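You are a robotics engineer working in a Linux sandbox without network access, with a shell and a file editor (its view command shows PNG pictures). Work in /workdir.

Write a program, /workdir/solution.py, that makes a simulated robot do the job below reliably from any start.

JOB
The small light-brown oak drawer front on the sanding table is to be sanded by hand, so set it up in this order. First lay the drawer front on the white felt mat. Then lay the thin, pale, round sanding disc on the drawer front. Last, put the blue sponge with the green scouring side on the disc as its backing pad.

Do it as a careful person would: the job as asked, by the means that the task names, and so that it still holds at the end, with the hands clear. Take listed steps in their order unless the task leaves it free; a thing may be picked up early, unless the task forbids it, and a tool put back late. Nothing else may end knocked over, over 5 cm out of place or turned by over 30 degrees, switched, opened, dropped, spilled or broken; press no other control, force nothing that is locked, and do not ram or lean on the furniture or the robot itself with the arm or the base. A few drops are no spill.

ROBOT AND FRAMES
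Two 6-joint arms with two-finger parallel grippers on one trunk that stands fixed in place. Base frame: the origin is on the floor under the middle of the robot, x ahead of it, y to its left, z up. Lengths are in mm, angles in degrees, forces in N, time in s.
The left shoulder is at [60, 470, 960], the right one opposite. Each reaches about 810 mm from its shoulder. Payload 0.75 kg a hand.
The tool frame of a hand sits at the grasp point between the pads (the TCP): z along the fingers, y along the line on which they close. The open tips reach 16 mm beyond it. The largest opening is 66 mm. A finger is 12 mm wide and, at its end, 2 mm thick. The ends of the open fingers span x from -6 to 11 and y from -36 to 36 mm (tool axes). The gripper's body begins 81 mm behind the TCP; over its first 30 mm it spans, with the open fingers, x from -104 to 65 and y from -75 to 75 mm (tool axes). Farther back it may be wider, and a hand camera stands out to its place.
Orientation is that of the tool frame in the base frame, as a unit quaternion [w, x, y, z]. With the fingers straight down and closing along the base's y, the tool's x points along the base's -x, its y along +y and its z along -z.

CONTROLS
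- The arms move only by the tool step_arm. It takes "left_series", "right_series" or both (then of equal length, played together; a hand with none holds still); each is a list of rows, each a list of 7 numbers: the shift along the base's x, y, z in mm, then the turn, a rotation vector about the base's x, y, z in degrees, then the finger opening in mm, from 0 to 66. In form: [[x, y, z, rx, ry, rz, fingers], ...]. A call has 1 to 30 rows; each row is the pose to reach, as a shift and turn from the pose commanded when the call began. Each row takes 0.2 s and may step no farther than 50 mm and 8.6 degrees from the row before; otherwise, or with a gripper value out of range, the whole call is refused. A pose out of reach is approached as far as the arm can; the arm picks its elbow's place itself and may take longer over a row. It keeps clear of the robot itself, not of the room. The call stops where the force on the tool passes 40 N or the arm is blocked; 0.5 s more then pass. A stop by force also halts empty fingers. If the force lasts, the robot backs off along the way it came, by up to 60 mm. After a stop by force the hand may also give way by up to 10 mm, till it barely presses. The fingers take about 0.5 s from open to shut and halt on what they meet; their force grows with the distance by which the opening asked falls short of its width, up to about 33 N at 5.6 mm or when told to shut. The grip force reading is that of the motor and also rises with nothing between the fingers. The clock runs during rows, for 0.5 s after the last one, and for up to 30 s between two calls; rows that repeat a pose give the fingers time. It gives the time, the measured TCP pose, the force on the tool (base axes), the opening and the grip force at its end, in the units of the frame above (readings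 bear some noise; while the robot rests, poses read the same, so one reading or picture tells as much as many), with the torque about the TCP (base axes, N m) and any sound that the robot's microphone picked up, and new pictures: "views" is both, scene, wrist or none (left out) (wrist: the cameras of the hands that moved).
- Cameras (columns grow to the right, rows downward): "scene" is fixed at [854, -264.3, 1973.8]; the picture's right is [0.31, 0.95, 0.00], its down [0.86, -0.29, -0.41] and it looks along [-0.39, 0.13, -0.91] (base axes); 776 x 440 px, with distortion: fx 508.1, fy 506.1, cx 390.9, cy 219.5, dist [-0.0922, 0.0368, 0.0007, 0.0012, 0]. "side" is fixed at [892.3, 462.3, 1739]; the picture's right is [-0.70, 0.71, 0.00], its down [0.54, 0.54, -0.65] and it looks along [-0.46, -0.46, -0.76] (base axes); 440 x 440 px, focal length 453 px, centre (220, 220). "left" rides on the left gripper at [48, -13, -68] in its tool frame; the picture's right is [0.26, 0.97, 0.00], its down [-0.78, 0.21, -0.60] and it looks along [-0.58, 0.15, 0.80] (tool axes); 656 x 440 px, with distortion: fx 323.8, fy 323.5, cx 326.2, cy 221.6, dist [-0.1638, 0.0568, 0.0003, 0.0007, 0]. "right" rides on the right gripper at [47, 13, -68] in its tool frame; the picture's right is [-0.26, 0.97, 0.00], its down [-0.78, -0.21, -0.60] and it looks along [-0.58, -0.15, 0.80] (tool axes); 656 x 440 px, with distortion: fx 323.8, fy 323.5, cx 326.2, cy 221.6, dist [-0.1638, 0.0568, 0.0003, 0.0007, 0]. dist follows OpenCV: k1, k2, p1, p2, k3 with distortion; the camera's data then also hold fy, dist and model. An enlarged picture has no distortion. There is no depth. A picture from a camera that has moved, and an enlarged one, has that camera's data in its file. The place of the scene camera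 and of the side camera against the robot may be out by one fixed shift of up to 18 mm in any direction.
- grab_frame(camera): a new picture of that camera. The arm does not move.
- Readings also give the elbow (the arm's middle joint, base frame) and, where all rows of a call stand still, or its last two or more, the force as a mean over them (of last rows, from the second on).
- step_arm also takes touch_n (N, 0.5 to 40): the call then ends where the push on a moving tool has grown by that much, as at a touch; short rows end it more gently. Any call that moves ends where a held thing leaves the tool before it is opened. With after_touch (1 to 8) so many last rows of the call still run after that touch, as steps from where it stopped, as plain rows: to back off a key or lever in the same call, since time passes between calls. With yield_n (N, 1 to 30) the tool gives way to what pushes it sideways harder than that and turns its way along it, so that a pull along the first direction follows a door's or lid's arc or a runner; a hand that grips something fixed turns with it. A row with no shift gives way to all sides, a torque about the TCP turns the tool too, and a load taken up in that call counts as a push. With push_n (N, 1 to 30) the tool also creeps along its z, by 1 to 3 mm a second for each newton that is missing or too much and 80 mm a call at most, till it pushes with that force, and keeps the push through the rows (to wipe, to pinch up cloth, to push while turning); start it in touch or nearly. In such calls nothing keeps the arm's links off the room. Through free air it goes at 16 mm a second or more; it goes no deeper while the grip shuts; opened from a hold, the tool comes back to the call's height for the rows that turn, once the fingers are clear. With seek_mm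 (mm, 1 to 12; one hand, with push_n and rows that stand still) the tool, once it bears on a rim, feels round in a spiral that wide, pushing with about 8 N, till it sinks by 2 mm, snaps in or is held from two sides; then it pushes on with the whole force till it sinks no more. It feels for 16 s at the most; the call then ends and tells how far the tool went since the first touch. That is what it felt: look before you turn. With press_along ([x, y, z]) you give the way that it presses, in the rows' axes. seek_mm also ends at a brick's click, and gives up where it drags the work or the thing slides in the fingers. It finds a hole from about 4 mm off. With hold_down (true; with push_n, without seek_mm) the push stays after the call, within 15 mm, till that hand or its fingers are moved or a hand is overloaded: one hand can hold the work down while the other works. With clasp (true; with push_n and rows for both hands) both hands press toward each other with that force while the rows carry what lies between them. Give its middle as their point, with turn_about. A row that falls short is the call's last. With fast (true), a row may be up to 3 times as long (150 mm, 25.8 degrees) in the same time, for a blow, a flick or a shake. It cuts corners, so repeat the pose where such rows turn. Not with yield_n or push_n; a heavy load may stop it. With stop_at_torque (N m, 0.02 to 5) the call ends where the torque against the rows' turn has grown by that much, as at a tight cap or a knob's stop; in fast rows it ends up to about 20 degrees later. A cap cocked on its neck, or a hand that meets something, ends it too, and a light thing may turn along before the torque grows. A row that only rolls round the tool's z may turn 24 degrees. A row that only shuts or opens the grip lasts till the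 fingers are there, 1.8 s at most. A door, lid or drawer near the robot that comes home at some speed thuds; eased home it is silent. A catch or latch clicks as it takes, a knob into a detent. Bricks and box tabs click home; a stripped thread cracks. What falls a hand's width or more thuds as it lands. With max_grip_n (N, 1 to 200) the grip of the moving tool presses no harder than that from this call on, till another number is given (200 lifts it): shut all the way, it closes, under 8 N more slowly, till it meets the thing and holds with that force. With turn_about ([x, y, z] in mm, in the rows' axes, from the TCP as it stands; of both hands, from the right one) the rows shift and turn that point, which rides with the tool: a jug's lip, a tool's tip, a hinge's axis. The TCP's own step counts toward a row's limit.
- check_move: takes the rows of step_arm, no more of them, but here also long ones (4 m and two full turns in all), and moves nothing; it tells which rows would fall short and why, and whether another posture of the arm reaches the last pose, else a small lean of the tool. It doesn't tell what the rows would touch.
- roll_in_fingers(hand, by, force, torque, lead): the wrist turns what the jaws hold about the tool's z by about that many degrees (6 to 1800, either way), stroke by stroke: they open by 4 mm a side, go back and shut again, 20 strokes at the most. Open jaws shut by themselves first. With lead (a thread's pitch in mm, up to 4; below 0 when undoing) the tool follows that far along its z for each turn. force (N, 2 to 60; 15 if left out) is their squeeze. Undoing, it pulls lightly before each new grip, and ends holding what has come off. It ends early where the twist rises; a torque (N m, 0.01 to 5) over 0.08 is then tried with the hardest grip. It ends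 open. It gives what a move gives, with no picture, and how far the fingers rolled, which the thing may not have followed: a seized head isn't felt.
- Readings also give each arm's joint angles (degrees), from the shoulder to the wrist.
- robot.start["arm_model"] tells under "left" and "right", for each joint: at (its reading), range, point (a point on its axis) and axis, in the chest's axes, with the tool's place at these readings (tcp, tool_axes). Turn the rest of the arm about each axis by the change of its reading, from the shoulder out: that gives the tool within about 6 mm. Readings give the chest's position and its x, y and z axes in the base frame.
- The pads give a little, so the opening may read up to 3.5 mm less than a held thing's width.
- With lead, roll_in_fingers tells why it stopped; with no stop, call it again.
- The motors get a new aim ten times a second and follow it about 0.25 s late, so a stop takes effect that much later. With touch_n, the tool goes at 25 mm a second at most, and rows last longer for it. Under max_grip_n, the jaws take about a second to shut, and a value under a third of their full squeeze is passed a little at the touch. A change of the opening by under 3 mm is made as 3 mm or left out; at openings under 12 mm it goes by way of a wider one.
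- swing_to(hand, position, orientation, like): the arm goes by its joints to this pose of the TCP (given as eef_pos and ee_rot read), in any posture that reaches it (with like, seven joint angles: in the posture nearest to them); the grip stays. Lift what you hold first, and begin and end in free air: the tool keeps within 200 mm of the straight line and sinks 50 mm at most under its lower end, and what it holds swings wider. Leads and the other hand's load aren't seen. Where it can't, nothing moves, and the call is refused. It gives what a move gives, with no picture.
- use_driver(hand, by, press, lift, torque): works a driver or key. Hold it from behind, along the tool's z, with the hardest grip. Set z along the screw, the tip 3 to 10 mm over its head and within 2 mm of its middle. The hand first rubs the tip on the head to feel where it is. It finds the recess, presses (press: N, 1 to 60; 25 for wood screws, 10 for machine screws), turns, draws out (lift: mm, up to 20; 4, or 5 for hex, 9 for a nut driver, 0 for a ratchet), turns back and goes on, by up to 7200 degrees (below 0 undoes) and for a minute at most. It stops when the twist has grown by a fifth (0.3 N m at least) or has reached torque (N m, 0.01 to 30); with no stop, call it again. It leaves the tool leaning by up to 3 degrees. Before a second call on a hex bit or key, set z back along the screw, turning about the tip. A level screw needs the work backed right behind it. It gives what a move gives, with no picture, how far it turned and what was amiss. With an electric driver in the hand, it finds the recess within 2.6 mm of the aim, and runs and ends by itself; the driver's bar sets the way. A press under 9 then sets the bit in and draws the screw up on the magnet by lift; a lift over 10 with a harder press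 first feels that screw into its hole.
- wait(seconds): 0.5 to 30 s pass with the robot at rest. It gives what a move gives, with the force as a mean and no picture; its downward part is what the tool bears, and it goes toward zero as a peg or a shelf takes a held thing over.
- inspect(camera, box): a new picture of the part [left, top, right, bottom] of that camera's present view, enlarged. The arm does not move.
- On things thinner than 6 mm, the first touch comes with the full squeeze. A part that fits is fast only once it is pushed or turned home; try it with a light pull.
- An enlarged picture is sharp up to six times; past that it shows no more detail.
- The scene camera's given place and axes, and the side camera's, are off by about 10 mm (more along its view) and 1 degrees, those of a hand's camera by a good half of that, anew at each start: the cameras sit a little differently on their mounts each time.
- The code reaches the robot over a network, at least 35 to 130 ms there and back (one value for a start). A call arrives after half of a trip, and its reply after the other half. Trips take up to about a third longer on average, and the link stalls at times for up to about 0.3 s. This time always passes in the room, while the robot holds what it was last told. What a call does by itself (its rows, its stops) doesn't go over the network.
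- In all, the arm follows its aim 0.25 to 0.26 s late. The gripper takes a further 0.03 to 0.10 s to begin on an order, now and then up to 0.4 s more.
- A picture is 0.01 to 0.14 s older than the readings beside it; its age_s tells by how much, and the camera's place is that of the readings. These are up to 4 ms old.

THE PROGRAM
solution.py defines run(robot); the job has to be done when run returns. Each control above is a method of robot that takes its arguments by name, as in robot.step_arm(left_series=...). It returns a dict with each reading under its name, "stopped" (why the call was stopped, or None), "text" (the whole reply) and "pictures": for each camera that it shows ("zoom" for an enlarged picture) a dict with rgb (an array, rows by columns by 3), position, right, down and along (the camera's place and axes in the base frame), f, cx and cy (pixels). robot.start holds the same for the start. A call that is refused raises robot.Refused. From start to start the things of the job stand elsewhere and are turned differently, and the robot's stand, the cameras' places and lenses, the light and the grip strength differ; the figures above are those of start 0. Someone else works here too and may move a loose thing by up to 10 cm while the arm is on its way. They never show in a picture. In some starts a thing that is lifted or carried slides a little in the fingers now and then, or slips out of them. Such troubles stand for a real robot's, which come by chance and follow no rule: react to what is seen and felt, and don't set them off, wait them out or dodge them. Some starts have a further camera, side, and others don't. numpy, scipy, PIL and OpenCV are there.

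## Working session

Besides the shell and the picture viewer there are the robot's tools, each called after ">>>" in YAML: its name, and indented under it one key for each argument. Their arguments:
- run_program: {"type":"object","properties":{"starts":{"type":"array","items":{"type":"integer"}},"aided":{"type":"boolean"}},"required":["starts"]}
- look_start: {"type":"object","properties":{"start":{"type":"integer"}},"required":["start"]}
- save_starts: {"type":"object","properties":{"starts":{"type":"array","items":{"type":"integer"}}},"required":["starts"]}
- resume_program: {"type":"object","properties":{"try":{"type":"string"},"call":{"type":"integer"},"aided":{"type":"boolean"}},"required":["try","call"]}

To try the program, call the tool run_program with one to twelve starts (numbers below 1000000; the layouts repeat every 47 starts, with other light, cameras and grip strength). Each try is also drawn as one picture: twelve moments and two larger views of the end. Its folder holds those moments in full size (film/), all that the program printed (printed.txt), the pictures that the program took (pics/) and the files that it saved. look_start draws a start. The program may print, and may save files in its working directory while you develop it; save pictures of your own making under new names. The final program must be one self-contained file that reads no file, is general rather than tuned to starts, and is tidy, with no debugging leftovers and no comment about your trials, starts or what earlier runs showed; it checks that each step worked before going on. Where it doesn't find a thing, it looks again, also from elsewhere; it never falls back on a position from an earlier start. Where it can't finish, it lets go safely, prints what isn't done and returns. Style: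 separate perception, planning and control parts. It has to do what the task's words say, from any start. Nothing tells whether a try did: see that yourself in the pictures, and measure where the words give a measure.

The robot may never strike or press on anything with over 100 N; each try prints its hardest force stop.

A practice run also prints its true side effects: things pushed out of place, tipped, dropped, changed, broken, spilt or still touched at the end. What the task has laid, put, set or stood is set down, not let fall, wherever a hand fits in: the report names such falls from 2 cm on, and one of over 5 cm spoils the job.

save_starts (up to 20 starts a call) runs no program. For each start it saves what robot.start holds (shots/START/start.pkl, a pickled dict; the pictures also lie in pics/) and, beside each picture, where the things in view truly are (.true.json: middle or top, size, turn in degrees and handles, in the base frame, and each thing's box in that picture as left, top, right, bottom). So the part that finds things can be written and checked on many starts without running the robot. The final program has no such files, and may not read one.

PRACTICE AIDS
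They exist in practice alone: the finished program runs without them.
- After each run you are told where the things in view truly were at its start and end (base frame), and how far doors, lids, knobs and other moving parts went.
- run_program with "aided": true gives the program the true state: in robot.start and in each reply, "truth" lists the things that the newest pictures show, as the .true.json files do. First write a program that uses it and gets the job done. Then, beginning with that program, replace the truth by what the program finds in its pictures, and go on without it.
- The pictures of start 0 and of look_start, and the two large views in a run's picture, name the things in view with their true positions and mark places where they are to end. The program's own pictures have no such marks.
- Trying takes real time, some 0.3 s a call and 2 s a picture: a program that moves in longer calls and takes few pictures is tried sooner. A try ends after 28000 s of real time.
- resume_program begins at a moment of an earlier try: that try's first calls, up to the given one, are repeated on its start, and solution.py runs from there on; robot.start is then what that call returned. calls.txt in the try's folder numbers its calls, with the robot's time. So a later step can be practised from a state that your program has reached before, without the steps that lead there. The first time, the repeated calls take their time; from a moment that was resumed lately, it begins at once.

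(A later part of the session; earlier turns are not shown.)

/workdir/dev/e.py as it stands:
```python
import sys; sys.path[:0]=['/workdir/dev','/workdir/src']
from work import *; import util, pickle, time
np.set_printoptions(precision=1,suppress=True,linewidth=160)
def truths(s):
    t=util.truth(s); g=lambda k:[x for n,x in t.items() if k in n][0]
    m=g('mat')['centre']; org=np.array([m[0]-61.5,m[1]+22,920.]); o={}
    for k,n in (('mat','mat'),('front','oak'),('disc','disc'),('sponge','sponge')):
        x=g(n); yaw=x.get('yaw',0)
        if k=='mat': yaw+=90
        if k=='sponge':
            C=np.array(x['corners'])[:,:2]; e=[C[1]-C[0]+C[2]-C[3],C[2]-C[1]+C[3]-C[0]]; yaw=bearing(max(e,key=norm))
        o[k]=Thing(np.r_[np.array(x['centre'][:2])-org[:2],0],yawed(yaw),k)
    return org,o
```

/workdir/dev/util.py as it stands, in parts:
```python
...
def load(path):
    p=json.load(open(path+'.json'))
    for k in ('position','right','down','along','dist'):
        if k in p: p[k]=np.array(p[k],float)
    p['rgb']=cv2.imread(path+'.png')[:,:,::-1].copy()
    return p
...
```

```bash
cd /workdir; for s in 1 8 26; do echo == $s; awk '/STEP carry_disc/{f=1} f' runs/021_start$s/dbg.txt | head -75 | cut -c1-175 | awk 'NR>=9' | grep -v "look #\|sight"; done | head -150
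```

```text
== 1
  confirm #101 disc [ 26.4 165.2   0. ] yaw -90.0 exp [ 26.4 165.1   0. ] 1.00 30.0 true [ 26.5 164. ] z[0. 2.] yaw 39.0 tilt 0
  reach 1 err [-0.2 -0.3 -0.5] #102 t95.4 l tip [-14.3 164.8   0.5] op 30.0 gf 0.1 F [-8 12  6] q [  66   35  113   69  -77 -121]
  fingers (0,) #103 t96.8 l tip [-13.8 164.4   0.8] op 1.0 gf 32.9 F [-6 10  6] q [  66   35  112   69  -77 -121]
  reach 1 err [-0.4  0.3 -2.9] #104 t98.3 l tip [ -2.5 165.4  36.6] op 1.0 gf 33.1 F [ -2   3 -10] q [  64   30  112   69  -74 -126]
  follow   err [ 0.   0.7 -5.1] #105 t102.2 l tip [49.7 13.6 76.2] op 1.0 gf 32.9 F [-15  12   0] q [  41   30   81 -103  -27    1]
  reach 2 err [-1.   0.5  1.5] #107 t103.8 l tip [48.7 13.3 82.8] op 1.0 gf 33.1 F [ 20 -15  -3] q [  40   29   81 -103  -28    2]
  confirm #108 disc [ 60.5 -21.   65.6] yaw -160.2 exp [ 61.  -21.2  65.6] 0.93 21.8 true [ 60.5 -22. ] z[ 31. 103.] yaw -28.0 tilt 24
  confirm #109 front [ 59.4 -21.2   5.5] yaw -4.5 exp [ 62.2 -21.5   5.5] 0.67 22.0 true [ 61.5 -22. ] z[ 6. 27.] yaw -4.0 tilt 0
  reach 2 err [-0.4 -1.   1.5] #111 t105.5 l tip [52.6  4.3 82.9] op 1.0 gf 32.9 F [-12   9  -2] q [  41   31   78 -105  -28    4]
  follow C err [ 0.1 -1.2 -0.8] #112 t106.9 l tip [52.7  3.  68.5] op 1.0 gf 33.1 F [ 3 -3  6] q [  41   32   79 -101  -28    0]
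  let_go (16,) #113 t108.1 l tip [53.4  3.8 68. ] op 15.8 gf 0.1 F [ 3 -2 -1] q [  41   32   79 -101  -28    0]
  follow   err [-1.1 -1.3 -2.8] #114 t111.5 l tip [36.4 47.3 36.7] op 15.8 gf 0.1 F [ 15 -14  -3] q [ 38  28  93 -84 -30 -21]
  let_go (30,) #115 t112.6 l tip [36.7 47.5 42.8] op 29.7 gf 0.1 F [-3  1  1] q [ 38  27  93 -84 -30 -21]
  follow   err [-0.1 -0.2 -5.4] #116 t114.0 l tip [23.3 84.9 37.4] op 29.7 gf 0.0 F [ 16 -12  -5] q [ 35  22 102 -81 -33 -27]
  follow   err [-0.   0.9 -0.1] #117 t115.4 l tip [ 23.2  85.9 129.9] op 29.7 gf 0.1 F [ 0  0 -9] q [  35   14   95 -105  -34    2]
  travel #118 t118.8 l tip [-167.4  508.9  189.1] op 29.7 gf 0.0 F [  1  -2 -10] q [  0 -24 102   0 103   0] 
  confirm #127 front [ 61.8 -20.8   5.5] yaw -4.5 exp [ 61.8 -19.6   5.5] 0.75 22.0 true [ 60.5 -21. ] z[ 6. 27.] yaw -4.0 tilt 0
SURVEY #118-129 t118.8
    mat [ 60.9 -21.7   0. ] yaw 0.0 true [ 61.5 -21. ] z[-1.  7.] yaw -90.0 tilt 90
    front [ 61.8 -20.8   5.5] yaw -4.5 true [ 60.5 -21. ] z[ 6. 27.] yaw -4.0 tilt 0
    disc [ 61.8 -23.4  26.5] yaw -90.0 true [ 61.5 -24. ] z[27. 29.] yaw -32.0 tilt 0
    sponge [ 73.2 357.1   0. ] yaw -16.9 true [ 73.5 356. ] z[32.] yaw None tilt None
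STEP put_sponge #129 t118.8
  fingers (66,) #130 t121.9 l tip [-167.8  508.8  189.8] op 65.7 gf 0.0 F [ 3  0 -6] q [  0 -24 101   0 103   0]
  travel #131 t123.7 l tip [ 35.3 396.5 134.6] op 65.7 gf 0.0 F [-15  -1  -5] q [ -1   0  97  38  67 -73] 
  reach 1 err [-0.2  1.1  2.8] #133 t125.4 l tip [ 46.3 386.5  64.8] op 65.7 gf 0.1 F [3 1 7] q [  1   5 105  42  56 -82]
  reach 1 err [-0.6 -0.5  0.1] #135 t126.6 l tip [ 45.9 384.9  42.1] op 65.7 gf 0.0 F [3 0 7] q [  1   7 107  44  54 -84]
  reach 1 err [ 0.7 -0.5 -0.1] #136 t128.2 l tip [ 47.1 384.9  13.9] op 65.7 gf 0.1 F [3 0 7] q [  1  10 109  47  51 -89]
  fingers (12,) #137 t130.2 l tip [ 47.  385.5  12.3] op 13.9 gf 11.7 F [-3 -1  3] q [  1  10 109  47  51 -89]
  reach 1 err [-1.1  0.8 -3.3] #138 t131.0 l tip [ 45.3 386.2  22.7] op 13.9 gf 11.1 F [  0   0 -10] q [  1   8 109  46  51 -87]
  reach 1 err [ 0.8 -0.1  2.8] #139 t134.2 l tip [ 37.6 162.3  28.8] op 13.9 gf 11.7 F [-13   9   0] q [ 34  16  97  26  31 -38]
  reach 1 err [-1.  -0.4 -1.6] #140 t135.2 l tip [ 35.8 162.   52.9] op 13.9 gf 10.9 F [ 0  0 -9] q [ 34  15  94  23  36 -35]
  reach 1 err [-1.7 -0.9 -0.5] #141 t137.8 l tip [27.9 -2.1 54. ] op 13.9 gf 10.1 F [-18  21  -6] q [51 36 59 -1 46  1]
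  confirm #142 front [ 62.  -21.4   5.5] yaw -4.3 exp [ 61.8 -20.8   5.5] 0.56 23.0 true [ 60.5 -21. ] z[ 6. 27.] yaw -4.0 tilt 0
  reach 2 err [-0.3 -0.4 -2.4] #144 t139.4 l tip [29.3 -1.6 52.1] op 13.9 gf 10.2 F [ -1   2 -10] q [51 36 59 -1 45  2]
  follow C err [ 0.  -0.1 -0.1] #145 t140.6 l tip [29.4 -1.7 41.4] op 13.9 gf 10.2 F [ 4 -4  8] q [51 36 61 -1 43  2]
  let_go (66,) #146 t141.8 l tip [29.  -1.8 40.8] op 65.3 gf 0.0 F [ 1  0 -1] q [51 36 60 -1 43  2]
  follow   err [  0.7   1.  -10.4] #147 t143.6 l tip [22.1  8.4 75.4] op 65.3 gf 0.1 F [ 1  1 -9] q [51 33 59 -1 49  2]
  follow   err [-1.   0.4 -0.5] #148 t144.6 l tip [ 14.9  16.4 129.5] op 65.3 gf 0.0 F [ -1   1 -10] q [51 31 53 -1 58  2]
  travel #149 t146.4 l tip [-162.7  508.4  192.9] op 65.3 gf 0.2 F [13  0  8] q [  0 -24 100   0 102   0] 
  confirm #158 front [ 62.  -21.1   5.5] yaw -4.4 exp [ 61.9 -19.5   5.5] 0.64 22.0 true [ 60.5 -21. ] z[ 6. 27.] yaw -4.0 tilt 0
SURVEY #149-160 t146.4
    mat [ 60.9 -21.7   0. ] yaw 0.0 true [ 61.5 -21. ] z[-1.  7.] yaw -90.0 tilt 90
    front [ 62.  -21.1   5.5] yaw -4.4 true [ 60.5 -21. ] z[ 6. 27.] yaw -4.0 tilt 0
    disc [ 34.1 -88.2  26.5] yaw -90.0 true [ 34.5 -89. ] z[19. 39.] yaw -37.0 tilt 6
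    sponge [ 64.8 -24.7  26.5] yaw -6.6 true [ 64.5 -25. ] z[58.] yaw None tilt None
STEP rake_disc #160 t146.4
PRINT #160 Setback: no way to pull the disc to the table's edge
  confirm #169 front [ 62.  -21.1   5.5] yaw -4.4 exp [ 61.9 -19.5   5.5] 0.64 22.0 true [ 60.5 -21. ] z[ 6. 27.] yaw -4.0 tilt 0
SURVEY #160-171 t146.4
    mat [ 60.9 -21.7   0. ] yaw 0.0 true [ 61.5 -21. ] z[-1.  7.] yaw -90.0 tilt 90
    front [ 62.  -21.1   5.5] yaw -4.4 true [ 60.5 -21. ] z[ 6. 27.] yaw -4.0 tilt 0
    disc [ 34.1 -88.2  26.5] yaw -90.0 true [ 34.5 -89. ] z[19. 39.] yaw -37.0 tilt 6
    sponge [ 64.7 -24.7  26.5] yaw -6.6 true [ 64.5 -25. ] z[58.] yaw None tilt None
STEP rake_disc #171 t146.4
PRINT #171 Setback: no way to pull the disc to the table's edge
  confirm #180 front [ 62.  -21.1   5.5] yaw -4.4 exp [ 61.9 -19.5   5.5] 0.64 22.0 true [ 60.5 -21. ] z[ 6. 27.] yaw -4.0 tilt 0
SURVEY #171-182 t146.4
    mat [ 60.9 -21.7   0. ] yaw 0.0 true [ 61.5 -21. ] z[-1.  7.] yaw -90.0 tilt 90
    front [ 62.  -21.1   5.5] yaw -4.4 true [ 60.5 -21. ] z[ 6. 27.] yaw -4.0 tilt 0
    disc [ 34.1 -88.2  26.5] yaw -90.0 true [ 34.5 -89. ] z[19. 39.] yaw -37.0 tilt 6
    sponge [ 64.7 -24.8  26.5] yaw -6.6 true [ 64.5 -25. ] z[58.] yaw None tilt None
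STEP rake_disc #182 t146.4
== 8
  confirm #100 disc [ 24.3 232.3   0. ] yaw -90.0 exp [ 24.4 232.5   0. ] 1.00 30.0 true [ 24.5 232. ] z[0. 2.] yaw 99.0 tilt 0
  reach 1 err [ 0.8  0.2 -0.6] #101 t96.1 l tip [-15.3 232.7   0.4] op 30.0 gf 0.1 F [-8 11  7] q [  65   33  116   68  -77 -118]
  fingers (0,) #102 t97.5 l tip [-14.2 231.7   0.6] op 1.0 gf 26.1 F [-4  6  6] q [  65   34  116   68  -77 -118]
  reach 2 err [ 0.4  0.1 -0.4] #104 t100.0 l tip [ -3.7 232.6  39.1] op 1.0 gf 26.5 F [-3  2 -9] q [  63   28  115   68  -74 -124]
  follow   err [-1.5  0.7 -2.7] #105 t104.4 l tip [45.6 10.3 78.6] op 1.0 gf 26.2 F [-15  13   0] q [  46   36   69 -115  -25   16]
  reach 1 err [-0.6 -0.1 -1. ] #106 t105.3 l tip [46.5  9.5 80.3] op 1.0 gf 26.4 F [-15  13   1] q [  45   37   68 -116  -25   17]
  confirm #107 disc [ 58.  -23.5  62.6] yaw -160.5 exp [ 58.8 -24.9  62.6] 0.93 21.6 true [ 58.5 -24. ] z[35. 95.] yaw 27.0 tilt 24
  confirm #108 front [ 59.7 -24.9   5.5] yaw -0.6 exp [ 59.6 -24.8   5.5] 0.74 22.0 true [ 61.5 -25. ] z[ 5. 26.] yaw 179.0 tilt 0
  reach 1 err [-0.5 -0.2 -0.1] #109 t106.4 l tip [50.3  0.4 81.2] op 1.0 gf 25.7 F [-16  15   1] q [  46   39   65 -119  -26   21]
  follow C err [-1.   0.1 -1.5] #110 t107.6 l tip [49.3  0.5 67.9] op 1.0 gf 26.3 F [1 1 6] q [  46   39   66 -117  -25   18]
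  let_go (16,) #111 t108.9 l tip [49.4  0.6 67.2] op 16.0 gf 0.1 F [ 6 -5  0] q [  46   39   66 -116  -25   17]
  follow   err [-1.3 -0.6 -3. ] #112 t112.3 l tip [34.  43.3 36.5] op 15.8 gf 0.1 F [ 14 -15  -3] q [ 44  34  82 -94 -24  -8]
  let_go (30,) #113 t113.5 l tip [33.7 43.2 41.4] op 28.8 gf 0.0 F [ 2 -2  1] q [ 44  33  82 -93 -24  -9]
  follow   err [-0.4  1.  -7.1] #114 t115.0 l tip [20.  81.9 34.3] op 29.8 gf 0.0 F [ 13 -14  -5] q [ 41  28  93 -84 -26 -20]
  follow   err [-1.2  1.1 -1.2] #115 t116.4 l tip [ 18.8  83.  128.8] op 29.8 gf 0.0 F [ 1 -1 -8] q [  41   20   86 -113  -29   13]
  travel #116 t119.9 l tip [-166.8  561.5  189.2] op 29.8 gf 0.0 F [ 2 -1 -8] q [  0 -24 102   0 102   0] 
  confirm #125 front [ 58.4 -22.3   5.5] yaw -0.6 exp [ 57.1 -22.    5.5] 0.75 22.0 true [ 59.5 -22. ] z[ 6. 27.] yaw 179.0 tilt 0
SURVEY #116-127 t119.9
    mat [ 61.1 -21.9   0. ] yaw -0.0 true [ 60.5 -21. ] z[-1.  7.] yaw -90.0 tilt 90
    front [ 58.4 -22.3   5.5] yaw -0.6 true [ 59.5 -22. ] z[ 6. 27.] yaw 179.0 tilt 0
    disc [ 57.  -22.6  26.5] yaw -90.0 true [ 56.5 -23. ] z[27. 29.] yaw 28.0 tilt 0
    sponge [178.1 364.4   0. ] yaw 78.8 true [177.5 363. ] z[32.] yaw None tilt None
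STEP put_sponge #127 t119.9
  fingers (66,) #128 t123.6 l tip [-167.5  561.2  190.4] op 65.8 gf 0.0 F [ 3  1 -6] q [  0 -24 102   0 103   0]
  travel #129 t125.3 l tip [154.1 413.5 135.1] op 65.8 gf 0.1 F [-17   1  -4] q [  2  19  77  46  60 -70] 
  reach 1 err [-0.7  0.8  2.7] #131 t127.1 l tip [165.  402.2  64.7] op 65.8 gf 0.0 F [4 1 6] q [  3  23  83  51  51 -79]
  reach 1 err [ 0.3 -0.3 -1. ] #133 t128.4 l tip [166.1 401.1  41. ] op 65.8 gf 0.0 F [4 0 7] q [  3  25  85  54  49 -83]
  reach 1 err [-0.5 -0.8  0.4] #134 t129.8 l tip [165.2 400.6  16.9] op 65.8 gf 0.0 F [3 0 6] q [  3  27  87  57  47 -87]
  fingers (12,) #135 t132.0 l tip [165. 401.  15.] op 13.5 gf 9.2 F [-4  1  3] q [  3  27  88  57  47 -87]
  reach 2 err [-0.   0.1  0.6] #137 t133.8 l tip [165.7 401.5  29.1] op 13.5 gf 9.2 F [10  0 -6] q [  3  26  86  55  48 -84]
  reach 1 err [-0.7 -0.4 -0.9] #138 t137.0 l tip [ 94.6 179.4  27.6] op 13.5 gf 9.5 F [-15   8   2] q [ 33  26  87  41  25 -53]
  reach 1 err [1.4 0.8 0.5] #139 t138.0 l tip [ 96.6 180.5  57.5] op 13.2 gf 8.7 F [-1 -1 -9] q [ 33  24  84  36  28 -47]
  reach 1 err [2.3 2.1 0.6] #140 t140.7 l tip [44.7 15.7 57.6] op 13.2 gf 8.9 F [-16  20  -3] q [52 39 58  0 33 -1]
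  confirm #141 front [ 61.6 -22.9   5.5] yaw -0.4 exp [ 58.4 -22.3   5.5] 0.55 22.0 true [ 60.5 -22. ] z[ 6. 27.] yaw 179.0 tilt 0
  reach 1 err [-0.7 -0.6  0.5] #142 t141.6 l tip [41.7 12.9 57.5] op 13.2 gf 8.6 F [ 6 -7  5] q [52 39 58  2 33 -2]
  follow C err [-0.5  0.3 -4. ] #143 t143.1 l tip [41.2 13.2 40. ] op 13.5 gf 8.6 F [ 4 -5  7] q [52 40 60  2 31 -3]
  let_go (66,) #144 t144.3 l tip [40.6 13.5 39.4] op 65.8 gf 0.1 F [-6  7 -3] q [52 40 60  3 31 -3]
  follow   err [  0.8  -0.4 -10.4] #145 t146.3 l tip [34.3 22.7 74. ] op 65.8 gf 0.1 F [-1  1 -9] q [52 36 58  2 37 -2]
  follow   err [-0.5 -0.3  0. ] #146 t147.4 l tip [ 28.3  29.3 130. ] op 65.8 gf 0.1 F [ 0  0 -8] q [52 34 53  2 45 -2]
  travel #147 t149.3 l tip [-163.4  560.1  193.1] op 65.8 gf 0.1 F [11 -2  7] q [  0 -24 101   0 102   0] 
  confirm #156 front [ 58.4 -22.4   5.5] yaw -0.8 exp [ 57.2 -22.1   5.5] 0.66 22.0 true [ 60.5 -23. ] z[ 6. 27.] yaw 179.0 tilt 0
SURVEY #147-158 t149.3
    mat [ 61.1 -21.9   0. ] yaw -0.0 true [ 60.5 -21. ] z[-1.  7.] yaw -90.0 tilt 90
    front [ 58.4 -22.4   5.5] yaw -0.8 true [ 60.5 -23. ] z[ 6. 27.] yaw 179.0 tilt 0
    disc [ 21.2 -59.6  26.5] yaw -90.0 true [ 20.5 -59. ] z[22. 32.] yaw 1.0 tilt 3
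    sponge [ 55.6 -24.7  28.5] yaw 79.1 true [ 56.5 -26. ] z[60.] yaw None tilt None
STEP rake_disc #158 t149.3
PRINT #158 Setback: no way to pull the disc to the table's edge
  confirm #167 front [ 58.4 -22.5   5.5] yaw -0.7 exp [ 57.2 -22.1   5.5] 0.66 22.0 true [ 60.5 -23. ] z[ 6. 27.] yaw 179.0 tilt 0
SURVEY #158-169 t149.3
    mat [ 61.1 -21.9   0. ] yaw -0.0 true [ 60.5 -21. ] z[-1.  7.] yaw -90.0 tilt 90
    front [ 58.4 -22.5   5.5] yaw -0.7 true [ 60.5 -23. ] z[ 6. 27.] yaw 179.0 tilt 0
    disc [ 21.3 -59.6  26.5] yaw -90.0 true [ 20.5 -59. ] z[22. 32.] yaw 1.0 tilt 3
    sponge [ 55.6 -24.7  28.5] yaw 79.1 true [ 56.5 -26. ] z[60.] yaw None tilt None
STEP rake_disc #169 t149.3
PRINT #169 Setback: no way to pull the disc to the table's edge
  confirm #178 front [ 58.4 -22.4   5.5] yaw -0.7 exp [ 57.2 -22.1   5.5] 0.66 22.0 true [ 60.5 -23. ] z[ 6. 27.] yaw 179.0 tilt 0
SURVEY #169-180 t149.3
    mat [ 61.1 -21.9   0. ] yaw -0.0 true [ 60.5 -21. ] z[-1.  7.] yaw -90.0 tilt 90
    front [ 58.4 -22.4   5.5] yaw -0.7 true [ 60.5 -23. ] z[ 6. 27.] yaw 179.0 tilt 0
    disc [ 21.2 -59.6  26.5] yaw -90.0 true [ 20.5 -59. ] z[22. 32.] yaw 1.0 tilt 3
    sponge [ 55.6 -24.7  28.5] yaw 79.1 true [ 56.5 -26. ] z[60.] yaw None tilt None
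STEP rake_disc #180 t149.3
== 26
  confirm #114 disc [ 22.9 221.1   0. ] yaw -90.0 exp [ 22.7 221.    0. ] 1.00 30.0 true [ 22.5 220. ] z[0. 3.] yaw -77.0 tilt 0
  reach 1 err [-0.4 -1.4 -0.2] #115 t103.4 l tip [-18.2 219.6   0.8] op 30.0 gf 0.1 F [-6 10  5] q [  66   35  112   69  -77 -121]
  fingers (0,) #116 t104.8 l tip [-17.5 218.    0.7] op 1.0 gf 32.8 F [-3  7  6] q [  66   35  112   69  -77 -121]
  reach 1 err [ 0.1  2.2 -0.6] #117 t106.3 l tip [ -5.7 223.2  38.9] op 1.0 gf 32.8 F [-3  2 -8] q [  64   30  111   70  -74 -126]
  follow   err [-0.1  0.5 -6.9] #118 t110.5 l tip [50.2 12.2 74.4] op 1.0 gf 33.2 F [-13  12   1] q [  45   39   66 -118  -25   20]
  reach 1 err [-0.6 -0.8 -2.7] #119 t111.5 l tip [49.7 11.  78.6] op 1.0 gf 32.5 F [ 4 -6 -4] q [  45   39   65 -118  -26   20]
  confirm #120 disc [ 64.4 -22.4  61. ] yaw -160.5 exp [ 61.9 -23.4  61. ] 0.93 21.7 true [ 64.5 -24. ] z[32. 95.] yaw -148.0 tilt 24
  confirm #121 front [ 62.8 -22.6   5.5] yaw -1.1 exp [ 62.8 -22.6   5.5] 0.73 22.0 true [ 61.5 -23. ] z[ 6. 27.] yaw -1.0 tilt 0
  reach 2 err [-0.3 -0.5  1.3] #123 t113.1 l tip [50.5  2.7 82.6] op 1.0 gf 33.4 F [-12   9  -3] q [  46   40   62 -122  -27   24]
  follow C err [-0.2  0.6 -0.8] #124 t114.5 l tip [50.3  3.4 68.5] op 1.0 gf 33.2 F [ 3 -2  6] q [  46   41   63 -117  -26   19]
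  let_go (16,) #125 t115.6 l tip [50.3  3.8 66. ] op 15.8 gf 0.1 F [-1  2 -1] q [  46   41   64 -118  -26   19]
  follow   err [-1.3 -1.2 -3.4] #126 t118.7 l tip [34.2 45.3 36.1] op 15.8 gf 0.1 F [ 11 -14  -4] q [ 44  35  81 -94 -25  -8]
  let_go (30,) #127 t119.9 l tip [34.4 45.8 42.3] op 29.4 gf 0.0 F [-3  3  0] q [ 44  34  81 -94 -24  -8]
  follow   err [-0.6 -0.2 -5.6] #128 t121.2 l tip [20.5 83.3 36.6] op 29.7 gf 0.0 F [ 12 -13  -5] q [ 41  28  92 -86 -26 -19]
  follow   err [-1.4  0.5  0.6] #129 t122.7 l tip [ 19.1  83.9 130.6] op 29.7 gf 0.0 F [ 0 -1 -7] q [  42   21   84 -114  -29   14]
  travel #130 t126.2 l tip [-168.5  568.2  193.6] op 29.7 gf 0.0 F [10 -1  5] q [  0 -24 101   0 103   0] 
  confirm #136 front [ 60.  -21.3   5.5] yaw -1.0 exp [ 61.9 -20.5   5.5] 0.75 22.0 true [ 61.5 -22. ] z[ 6. 27.] yaw -1.0 tilt 0
SURVEY #130-138 t126.2
    mat [ 61.1 -21.7   0. ] yaw 0.0 true [ 61.5 -21. ] z[-1.  7.] yaw -90.0 tilt 90
    front [ 60.  -21.3   5.5] yaw -1.0 true [ 61.5 -22. ] z[ 6. 27.] yaw -1.0 tilt 0
    disc [ 61.6 -22.4  26.5] yaw -90.0 true [ 61.5 -23. ] z[27. 29.] yaw -147.0 tilt 0
```

```bash
cd /workdir; head -22 runs/021_start9/dbg.txt | cut -c1-175; grep -B6 -A1 PRINT runs/021_start26/dbg.txt | head -24 | cut -c1-175
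```

```text
SURVEY #0-5 t0.0
    mat [ 60.7 -21.2   0. ] yaw 0.0 true [ 61.5 -22. ] z[0. 8.] yaw -90.0 tilt 90
    front [ 125.4 -268.7    0. ] yaw -88.3 true [ 125.5 -269. ] z[ 0. 21.] yaw 92.0 tilt 0
    disc [173.5 147.2   0. ] yaw -90.0 true [173.5 146. ] z[0. 2.] yaw 92.0 tilt 0
    sponge [109.3 378.5   0. ] yaw 15.5 true [109.5 377. ] z[32.] yaw None tilt None
  travel #6 t2.8 l tip [-163.9  419.6  186.6] op 65.9 gf 0.2 F [10 -2  8] q [  0 -24 101   0 103   0] 
  travel #7 t4.8 r tip [  32.6 -274.3  136.6] op 65.9 gf 0.0 F [-18 -11 -10] q [31 24 52 -3 98 30] 
  fingers (66,) #8 t6.0 r tip [  33.2 -273.5  136.8] op 65.9 gf 0.1 F [-17 -12 -11] q [31 24 52 -3 98 31]
  look #9 True jump [-3.4 -0.8  8.7] [ 0.4 -4.4 -1.2] res [-0.1  0.  -0.1] q0 [ 0.9 -1.1 -1.  -2.7 -1.4 -0.8]
STEP drag_front #9 t6.0
  fingers (42,) #10 t7.7 r tip [  29.8 -274.1  145.3] op 42.1 gf 0.0 F [0 0 4] q [32 23 51 -5 97 30]
  travel #11 t9.6 r tip [  -0.8 -259.5  140.4] op 42.1 gf 0.0 F [1 1 5] q [ 33  23  52   0 103 121] 
  look #12 True jump [-0.8 -0.5 -0.9] [-1.1 -0.7  0.1] res [-0.1 -0.2 -0.2] q0 [ 1.5 -1.2 -0.8 -3.9 -2.  -0.5]
PRINT #12 Setback: the front isn't where it was
  travel #13 t12.2 r tip [-174.9 -522.   177.8] op 42.1 gf 0.0 F [10  1  7] q [  0 -24 101   0 103   0] 
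SURVEY #13-18 t12.2
    mat [ 60.6 -21.2   0. ] yaw 0.0 true [ 61.5 -22. ] z[0. 8.] yaw -90.0 tilt 90
    front [ 125.4 -268.7    0. ] yaw -88.3 true [ 125.5 -269. ] z[ 0. 21.] yaw 92.0 tilt 0
    disc [173.5 147.2   0. ] yaw -90.0 true [173.5 146. ] z[0. 2.] yaw 92.0 tilt 0
    sponge [109.3 378.5   0. ] yaw 15.5 true [109.5 377. ] z[32.] yaw None tilt None
STEP drag_front #18 t12.2
  fingers (42,) #19 t14.1 r tip [-175.8 -522.6  177.8] op 42.1 gf 0.1 F [9 1 4] q [  0 -24 101   0 103   0]
  fingers (66,) #8 t5.8 r tip [  36.5 -272.8  136.1] op 66.0 gf 0.0 F [-14  -4  -6] q [14 15 69 -1 91 14]
  look #9 True jump [11.4  0.3 -5.3] [ 2.2 -0.9 -3.1] res [-0.  0. -0.] q0 [ 1.3  0.3 -0.2 -2.5 -0.5 -1.8]
STEP drag_front #9 t5.8
  fingers (42,) #10 t7.5 r tip [  49.7 -272.3  131.2] op 41.9 gf 0.1 F [-3 -1  1] q [15 15 69 -4 90 12]
  travel #11 t8.7 r tip [  22.2 -252.8  130.3] op 41.9 gf 0.0 F [-4 -2 -5] q [ 17  15  69   0  96 -21] 
  look #12 True jump [-0.3  0.2 -0.3] [0.8 0.6 0.1] res [-0.   0.3 -0.1] q0 [ 1.3  0.5 -0.2 -3.4 -0.5 -1.8]
PRINT #12 Setback: the front isn't where it was
  travel #13 t10.3 r tip [-168.6 -375.9  195.9] op 41.9 gf 0.1 F [11  1  9] q [  0 -24 101   0 102   0] 
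--
  fingers (42,) #19 t12.2 r tip [-169.1 -376.3  195.3] op 41.9 gf 0.0 F [11  1  6] q [  0 -24 101   0 102   0]
  travel #20 t13.8 r tip [  16.9 -254.7  136. ] op 41.9 gf 0.0 F [-18  -6  -9] q [ 17  14  70   0  96 -21] 
  look #21 True jump [-0.2  0.  -0. ] [ 0.1  0.  -0. ] res [-0.   0.2  0. ] q0 [ 1.3  0.5 -0.2 -3.5 -0.4 -1.8]
  sight front [  98.7 -271.8    0. ] yaw 38.9 0.45 11.0 true [ 101.5 -271. ] z[ 0. 21.] yaw 39.0 tilt 0
  reach 1 err [ 0.6 -1.4  1.7] #22 t15.6 r tip [  60.6 -221.1   67.7] op 41.9 gf 0.2 F [-21  -6  -6] q [ 19  25  67   0  88 -20]
  look #23 True jump [ 0.4 -0.2  0. ] [ 0.1 -0.   0.1] res [ 0.2 -0.1  0. ] q0 [ 1.   0.4 -0.2 -3.6 -0.3 -2. ]
PRINT #23 Setback: the front isn't where it was
  follow   err [ 0.7  0.7 -0.4] #24 t16.9 r tip [  61.7 -220.6  129.6] op 41.9 gf 0.0 F [-25  -7 -12] q [ 19  26  52   0 101 -20]
--
SURVEY #161-169 t157.1
    mat [ 61.1 -21.7   0. ] yaw 0.0 true [ 61.5 -21. ] z[-1.  7.] yaw -90.0 tilt 90
    front [ 62.3 -21.4   5.5] yaw -1.1 true [ 61.5 -22. ] z[ 6. 27.] yaw -1.0 tilt 0
    disc [ 49.9 -61.2  26.5] yaw -90.0 true [ 49.5 -62. ] z[21. 33.] yaw -165.0 tilt 4
    sponge [ 64.2 -23.6  28.5] yaw -4.7 true [ 63.5 -24. ] z[59.] yaw None tilt None
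STEP rake_disc #169 t157.1
```

```bash
cd /workdir; ls runs/021_start1/pics | tail -45 | head -20; ls runs/021_start1/film; sed -n 138,147p runs/021_start1/calls.txt | cut -c1-200; cat dev/tile.py; grep -n "confirm #1[45]. front" runs/021_start26/dbg.txt
```

```text
192_zoom.png
193_scene.json
193_scene.png
194_zoom.json
194_zoom.png
195_zoom.json
195_zoom.png
196_zoom.json
196_zoom.png
197_zoom.json
197_zoom.png
198_zoom.json
198_zoom.png
199_zoom.json
199_zoom.png
200_zoom.json
200_zoom.png
201_zoom.json
201_zoom.png
202_zoom.json
00_0s.png
01_12s.png
02_27s.png
03_38s.png
04_56s.png
05_68s.png
06_83s.png
07_102s.png
08_119s.png
09_134s.png
10_148s.png
11_153s.png
138 131.0 s step_arm
139 134.2 s step_arm
140 135.2 s step_arm
141 137.8 s step_arm
142 137.8 s inspect
143 138.7 s step_arm
144 139.4 s step_arm
145 140.6 s step_arm
146 141.8 s step_arm
147 143.6 s step_arm
import sys,cv2,numpy as np
# tile.py out ncols scale files...
out=sys.argv[1]; n=int(sys.argv[2]); sc=float(sys.argv[3])
ims=[cv2.imread(f) for f in sys.argv[4:]]
ims=[cv2.resize(i,None,fx=sc,fy=sc,interpolation=cv2.INTER_AREA if sc<1 else cv2.INTER_CUBIC) for i in ims]
H=max(i.shape[0] for i in ims); W=max(i.shape[1] for i in ims)
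o=np.zeros((H*((len(ims)+n-1)//n),W*n,3),np.uint8)
for k,(i,f) in enumerate(zip(ims,sys.argv[4:])):
    cv2.putText(i,f.split('/')[-1][:-4],(4,16),0,0.5,(0,0,255),1)
    o[k//n*H:k//n*H+i.shape[0],k%n*W:k%n*W+i.shape[1]]=i
cv2.imwrite(out,o)
157:  confirm #155 front [ 62.4 -21.8   5.5] yaw -0.9 exp [ 60.  -21.3   5.5] 0.60 22.0 true [ 61.5 -22. ] z[ 6. 27.] yaw -1.0 tilt 0
```

```bash
cd /workdir; ls runs/021_start1/pics/*.png | xargs -n1 basename | tr '\n' ' ' | cut -c1-1500; echo; grep -n "inspect\|grab" runs/021_start1/calls.txt | awk '{print $1}' | cut -d: -f2 | tr '\n' ' '; sed -n 1,12p dev/g.py
```

```text
000_left.png 000_right.png 000_scene.png 000_side.png 001_scene.png 002_zoom.png 003_zoom.png 004_zoom.png 005_zoom.png 010_right.png 013_right.png 016_right.png 028_scene.png 029_zoom.png 030_zoom.png 031_zoom.png 032_zoom.png 036_right.png 038_right.png 043_zoom.png 050_zoom.png 052_zoom.png 054_zoom.png 057_zoom.png 066_scene.png 067_zoom.png 068_zoom.png 069_zoom.png 070_zoom.png 071_zoom.png 072_zoom.png 073_zoom.png 074_zoom.png 075_zoom.png 076_zoom.png 079_left.png 083_left.png 085_left.png 096_scene.png 097_zoom.png 098_zoom.png 099_zoom.png 100_zoom.png 101_zoom.png 102_zoom.png 103_zoom.png 104_zoom.png 105_zoom.png 106_zoom.png 110_left.png 112_left.png 115_zoom.png 124_zoom.png 125_zoom.png 137_scene.png 138_zoom.png 139_zoom.png 140_zoom.png 141_zoom.png 142_zoom.png 143_zoom.png 144_zoom.png 145_zoom.png 146_zoom.png 147_zoom.png 150_left.png 153_left.png 162_zoom.png 171_scene.png 172_zoom.png 173_zoom.png 174_zoom.png 175_zoom.png 176_zoom.png 177_zoom.png 178_zoom.png 179_zoom.png 180_zoom.png 181_zoom.png 182_scene.png 183_zoom.png 184_zoom.png 185_zoom.png 186_zoom.png 187_zoom.png 188_zoom.png 189_zoom.png 190_zoom.png 191_zoom.png 192_zoom.png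 193_scene.png 194_zoom.png 195_zoom.png 196_zoom.png 197_zoom.png 198_zoom.png 199_zoom.png 200_zoom.png 201_zoom.png 202_zoom.png 203_zoom.png 204_scene.png 205_zoom.png 206_zoom.png 207_zoom.png 208_zoom.png 209_zoom.png 210_zoom.png 211_zoom.png 212_zoom.png 213_zoom.png 214_zoom.png 

1 2 3 4 5 9 12 14 24 25 26 27 28 31 33 37 43 45 47 49 56 57 58 59 60 61 62 63 64 65 66 69 72 74 83 84 85 86 87 88 89 90 91 92 93 96 98 101 108 109 119 120 121 122 123 124 125 126 127 128 129 132 134 142 150 151 152 153 154 155 156 157 158 159 160 161 162 163 164 165 166 167 168 169 170 171 172 173 174 175 176 177 178 179 180 181 182 183 184 185 186 187 188 189 190 191 192 193 from e import *
import json
def pic(run,name):
    d=json.load(open(f'/workdir/runs/{run}/pics/{name}.json')); d['rgb']=cv2.imread(f'/workdir/runs/{run}/pics/{name}.png')[...,::-1].copy(); return d
def overlay(v,t,out='/workdir/dev/t.png',reach=4,scale=1):
    im=cv2.resize(v.picture['rgb'][...,::-1].copy(),None,fx=scale,fy=scale)
    for h in (0,t.size[2]):
        for p in v.project(t.outline()[0]+h*t.axes[:,2]): cv2.circle(im,tuple(((p+.5)*scale-.5).round().astype(int)),1,(0,0,255),-1)
    P,N,o=edge_offsets(v,t,reach)
    for p in v.project(P+N*o[:,None]): cv2.circle(im,tuple(((p+.5)*scale-.5).round().astype(int)),1,(255,255,0),-1)
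    if out: cv2.imwrite(out,im)
    return im
```

```bash
cd /workdir; R=runs/021_start1; python dev/tile.py dev/t.png 3 0.8 $R/pics/146_zoom.png $R/pics/162_zoom.png $R/pics/179_zoom.png $R/film/09_134s.png $R/pics/171_scene.png $R/pics/153_left.png; python - <<E
import pickle
L=pickle.load(open('/workdir/runs/021_start1/log.pkl','rb')) if 0 else None
E
cd dev; python - <<E
import sys; sys.path.insert(0,'../src')
import pickle,numpy as np
L=pickle.load(open('/workdir/runs/021_start1/log.pkl','rb'))
for n,k,kw,r in L['calls']:
    if 134<=n<=150:
        print(n,k,[(t['name'][:8],(np.array(t['centre'][:2])-L['org'][:2]).tolist(),t.get('foot_top_z') or t.get('top_z')) for t in r.get('truth') or [] if 'disc' in t['name'] or 'sponge' in t['name']])
E
```

```text
134 grab_frame [('new P240', [61.5, -24.0], [947.0, 949.0]), ('sponge', [73.5, 356.0], 952.0)]
135 step_arm [('new P240', [61.5, -24.0], [947.0, 949.0]), ('sponge', [73.5, 356.0], 952.0)]
136 step_arm [('new P240', [61.5, -24.0], [947.0, 949.0]), ('sponge', [73.5, 356.0], 952.0)]
137 step_arm [('new P240', [61.5, -24.0], [947.0, 949.0]), ('sponge', [73.5, 359.0], 954.0)]
138 step_arm [('new P240', [61.5, -24.0], [947.0, 949.0]), ('sponge', [72.5, 360.0], 963.0)]
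139 step_arm [('new P240', [61.5, -24.0], [947.0, 949.0]), ('sponge', [66.5, 141.0], 968.0)]
140 step_arm [('new P240', [61.5, -24.0], [947.0, 949.0]), ('sponge', [64.5, 140.0], 991.0)]
141 step_arm [('new P240', [33.5, -87.0], [939.0, 958.0]), ('sponge', [59.5, -22.0], 992.0)]
142 inspect [('new P240', [33.5, -87.0], [939.0, 958.0]), ('sponge', [59.5, -22.0], 992.0)]
143 step_arm [('new P240', [33.5, -88.0], [939.0, 958.0]), ('sponge', [60.5, -22.0], 987.0)]
144 step_arm [('new P240', [33.5, -88.0], [939.0, 958.0]), ('sponge', [61.5, -23.0], 990.0)]
145 step_arm [('new P240', [33.5, -88.0], [939.0, 958.0]), ('sponge', [61.5, -23.0], 980.0)]
146 step_arm [('new P240', [34.5, -89.0], [939.0, 959.0]), ('sponge', [64.5, -25.0], 978.0)]
147 step_arm [('new P240', [34.5, -89.0], [939.0, 959.0]), ('sponge', [64.5, -25.0], 978.0)]
148 step_arm [('new P240', [34.5, -89.0], [939.0, 959.0]), ('sponge', [64.5, -25.0], 978.0)]
149 swing_to [('new P240', [34.5, -89.0], [939.0, 959.0]), ('sponge', [64.5, -25.0], 978.0)]
150 grab_frame [('new P240', [34.5, -89.0], [939.0, 959.0]), ('sponge', [64.5, -25.0], 978.0)]
```

View /workdir/dev/t.png

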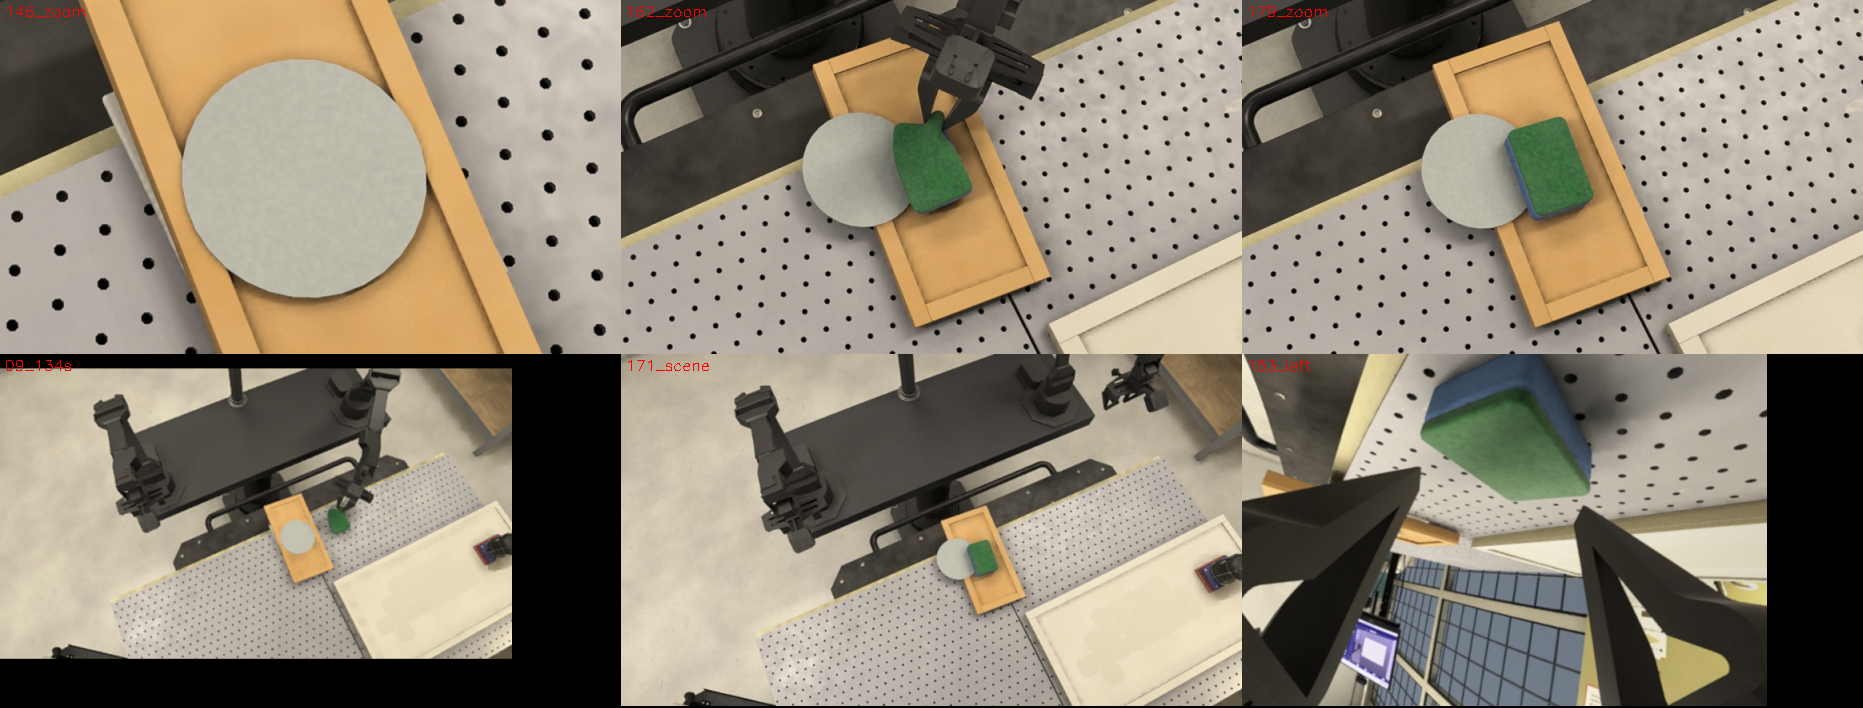

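```bash
cd /workdir/dev; python - <<E
import sys; sys.path.insert(0,'../src')
import pickle,numpy as np
for run,a,b in (('021_start1',136,146),('021_start8',134,144),('020_start0',128,137)):
  L=pickle.load(open(f'/workdir/runs/{run}/log.pkl','rb'))
  for n,k,kw,r in L['calls']:
    if a<=n<=b and k=='step_arm':
        print(n,[{a:b for a,b in t.items() if a not in('name','box','boxes')} for t in r.get('truth') or [] if 'sponge' in t['name']], r['left_eef_pos'][2])
E
```

```text
136 [{'centre': [522.0, 313.0, 936.0], 'corners': [[574.0, 328.0, 923.0], [488.0, 355.0, 923.0], [470.0, 297.0, 923.0], [556.0, 271.0, 937.0]], 'top_z': 952.0}] 957.0
137 [{'centre': [522.0, 316.0, 937.0], 'corners': [[569.0, 337.0, 925.0], [490.0, 357.0, 939.0], [475.0, 305.0, 931.0], [560.0, 277.0, 925.0]], 'top_z': 954.0}] 955.4
138 [{'centre': [521.0, 317.0, 943.0], 'corners': [[567.0, 340.0, 934.0], [488.0, 359.0, 934.0], [473.0, 307.0, 937.0], [558.0, 276.0, 950.0]], 'top_z': 963.0}] 966.0
139 [{'centre': [515.0, 98.0, 945.0], 'corners': [[558.0, 127.0, 937.0], [477.0, 135.0, 940.0], [470.0, 82.0, 942.0], [558.0, 62.0, 946.0]], 'top_z': 968.0}] 970.4
140 [{'centre': [513.0, 97.0, 968.0], 'corners': [[556.0, 126.0, 959.0], [475.0, 135.0, 964.0], [467.0, 81.0, 965.0], [555.0, 61.0, 967.0]], 'top_z': 991.0}] 994.7
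141 [{'centre': [508.0, -65.0, 970.0], 'corners': [[553.0, -36.0, 961.0], [466.0, -30.0, 964.0], [463.0, -84.0, 966.0], [551.0, -101.0, 972.0]], 'top_z': 992.0}] 993.8
143 [{'centre': [509.0, -65.0, 967.0], 'corners': [[555.0, -38.0, 957.0], [468.0, -29.0, 959.0], [459.0, -77.0, 957.0], [551.0, -101.0, 973.0]], 'top_z': 987.0}] 988.4
144 [{'centre': [510.0, -66.0, 969.0], 'corners': [[554.0, -38.0, 958.0], [468.0, -30.0, 962.0], [459.0, -78.0, 960.0], [552.0, -102.0, 973.0]], 'top_z': 990.0}] 991.9
145 [{'centre': [510.0, -66.0, 963.0], 'corners': [[556.0, -39.0, 952.0], [469.0, -31.0, 950.0], [460.0, -79.0, 951.0], [552.0, -101.0, 975.0]], 'top_z': 980.0}] 981.2
146 [{'centre': [513.0, -68.0, 960.0], 'corners': [[561.0, -42.0, 970.0], [472.0, -32.0, 970.0], [465.0, -93.0, 949.0], [554.0, -103.0, 950.0]], 'top_z': 978.0}] 980.6
134 [{'centre': [626.0, 270.0, 936.0], 'corners': [[664.0, 308.0, 937.0], [605.0, 320.0, 923.0], [588.0, 232.0, 923.0], [647.0, 220.0, 923.0]], 'top_z': 952.0}] 957.3
135 [{'centre': [625.0, 272.0, 938.0], 'corners': [[660.0, 312.0, 926.0], [605.0, 321.0, 937.0], [583.0, 240.0, 929.0], [642.0, 221.0, 951.0]], 'top_z': 957.0}] 955.4
136 [{'centre': [625.0, 273.0, 940.0], 'corners': [[660.0, 314.0, 930.0], [605.0, 323.0, 929.0], [583.0, 241.0, 932.0], [644.0, 221.0, 948.0]], 'top_z': 960.0}] 962.6
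137 [{'centre': [626.0, 273.0, 944.0], 'corners': [[660.0, 315.0, 935.0], [605.0, 323.0, 937.0], [583.0, 241.0, 935.0], [644.0, 221.0, 947.0]], 'top_z': 964.0}] 969.7
138 [{'centre': [557.0, 52.0, 942.0], 'corners': [[589.0, 95.0, 933.0], [534.0, 101.0, 934.0], [516.0, 17.0, 934.0], [579.0, 1.0, 947.0]], 'top_z': 962.0}] 965.9
139 [{'centre': [557.0, 53.0, 968.0], 'corners': [[590.0, 97.0, 961.0], [535.0, 103.0, 965.0], [516.0, 21.0, 959.0], [578.0, 2.0, 965.0]], 'top_z': 992.0}] 996.0
140 [{'centre': [508.0, -112.0, 971.0], 'corners': [[538.0, -67.0, 963.0], [483.0, -63.0, 965.0], [469.0, -148.0, 963.0], [531.0, -162.0, 975.0]], 'top_z': 992.0}] 994.0
142 [{'centre': [505.0, -114.0, 971.0], 'corners': [[535.0, -69.0, 963.0], [481.0, -66.0, 965.0], [466.0, -151.0, 963.0], [529.0, -164.0, 975.0]], 'top_z': 992.0}] 994.1
143 [{'centre': [504.0, -115.0, 962.0], 'corners': [[537.0, -73.0, 948.0], [481.0, -68.0, 946.0], [465.0, -151.0, 956.0], [524.0, -166.0, 951.0]], 'top_z': 983.0}] 976.6
144 [{'centre': [505.0, -119.0, 962.0], 'corners': [[542.0, -80.0, 973.0], [484.0, -68.0, 972.0], [467.0, -158.0, 952.0], [525.0, -169.0, 952.0]], 'top_z': 980.0}] 976.1
128 [{'centre': [554.0, 353.0, 936.0], 'corners': [[602.0, 328.0, 923.0], [560.0, 407.0, 937.0], [506.0, 378.0, 923.0], [549.0, 299.0, 923.0]], 'top_z': 952.0}] 945.3
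129 [{'centre': [550.0, 354.0, 937.0], 'corners': [[595.0, 323.0, 925.0], [552.0, 401.0, 929.0], [505.0, 379.0, 938.0], [535.0, 307.0, 949.0]], 'top_z': 954.0}] 943.3
130 [{'centre': [549.0, 355.0, 947.0], 'corners': [[593.0, 322.0, 957.0], [550.0, 402.0, 940.0], [503.0, 379.0, 936.0], [534.0, 307.0, 957.0]], 'top_z': 965.0}] 955.3
131 [{'centre': [533.0, 216.0, 945.0], 'corners': [[570.0, 175.0, 955.0], [544.0, 261.0, 938.0], [494.0, 249.0, 934.0], [509.0, 172.0, 956.0]], 'top_z': 964.0}] 953.7
132 [{'centre': [534.0, 216.0, 978.0], 'corners': [[571.0, 175.0, 988.0], [545.0, 261.0, 972.0], [494.0, 249.0, 967.0], [510.0, 172.0, 988.0]], 'top_z': 997.0}] 986.7
133 [{'centre': [508.0, 32.0, 974.0], 'corners': [[530.0, 73.0, 966.0], [478.0, 74.0, 963.0], [473.0, -5.0, 962.0], [534.0, -16.0, 985.0]], 'top_z': 992.0}] 982.1
135 [{'centre': [511.0, 32.0, 977.0], 'corners': [[533.0, 74.0, 970.0], [481.0, 75.0, 966.0], [477.0, -4.0, 965.0], [538.0, -16.0, 989.0]], 'top_z': 995.0}] 985.0
136 [{'centre': [512.0, 32.0, 966.0], 'corners': [[534.0, 73.0, 958.0], [482.0, 75.0, 954.0], [477.0, -5.0, 954.0], [538.0, -16.0, 978.0]], 'top_z': 983.0}] 973.1
137 [{'centre': [515.0, 30.0, 965.0], 'corners': [[546.0, 74.0, 977.0], [487.0, 76.0, 978.0], [484.0, -14.0, 977.0], [544.0, -16.0, 952.0]], 'top_z': 980.0}] 972.0
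```

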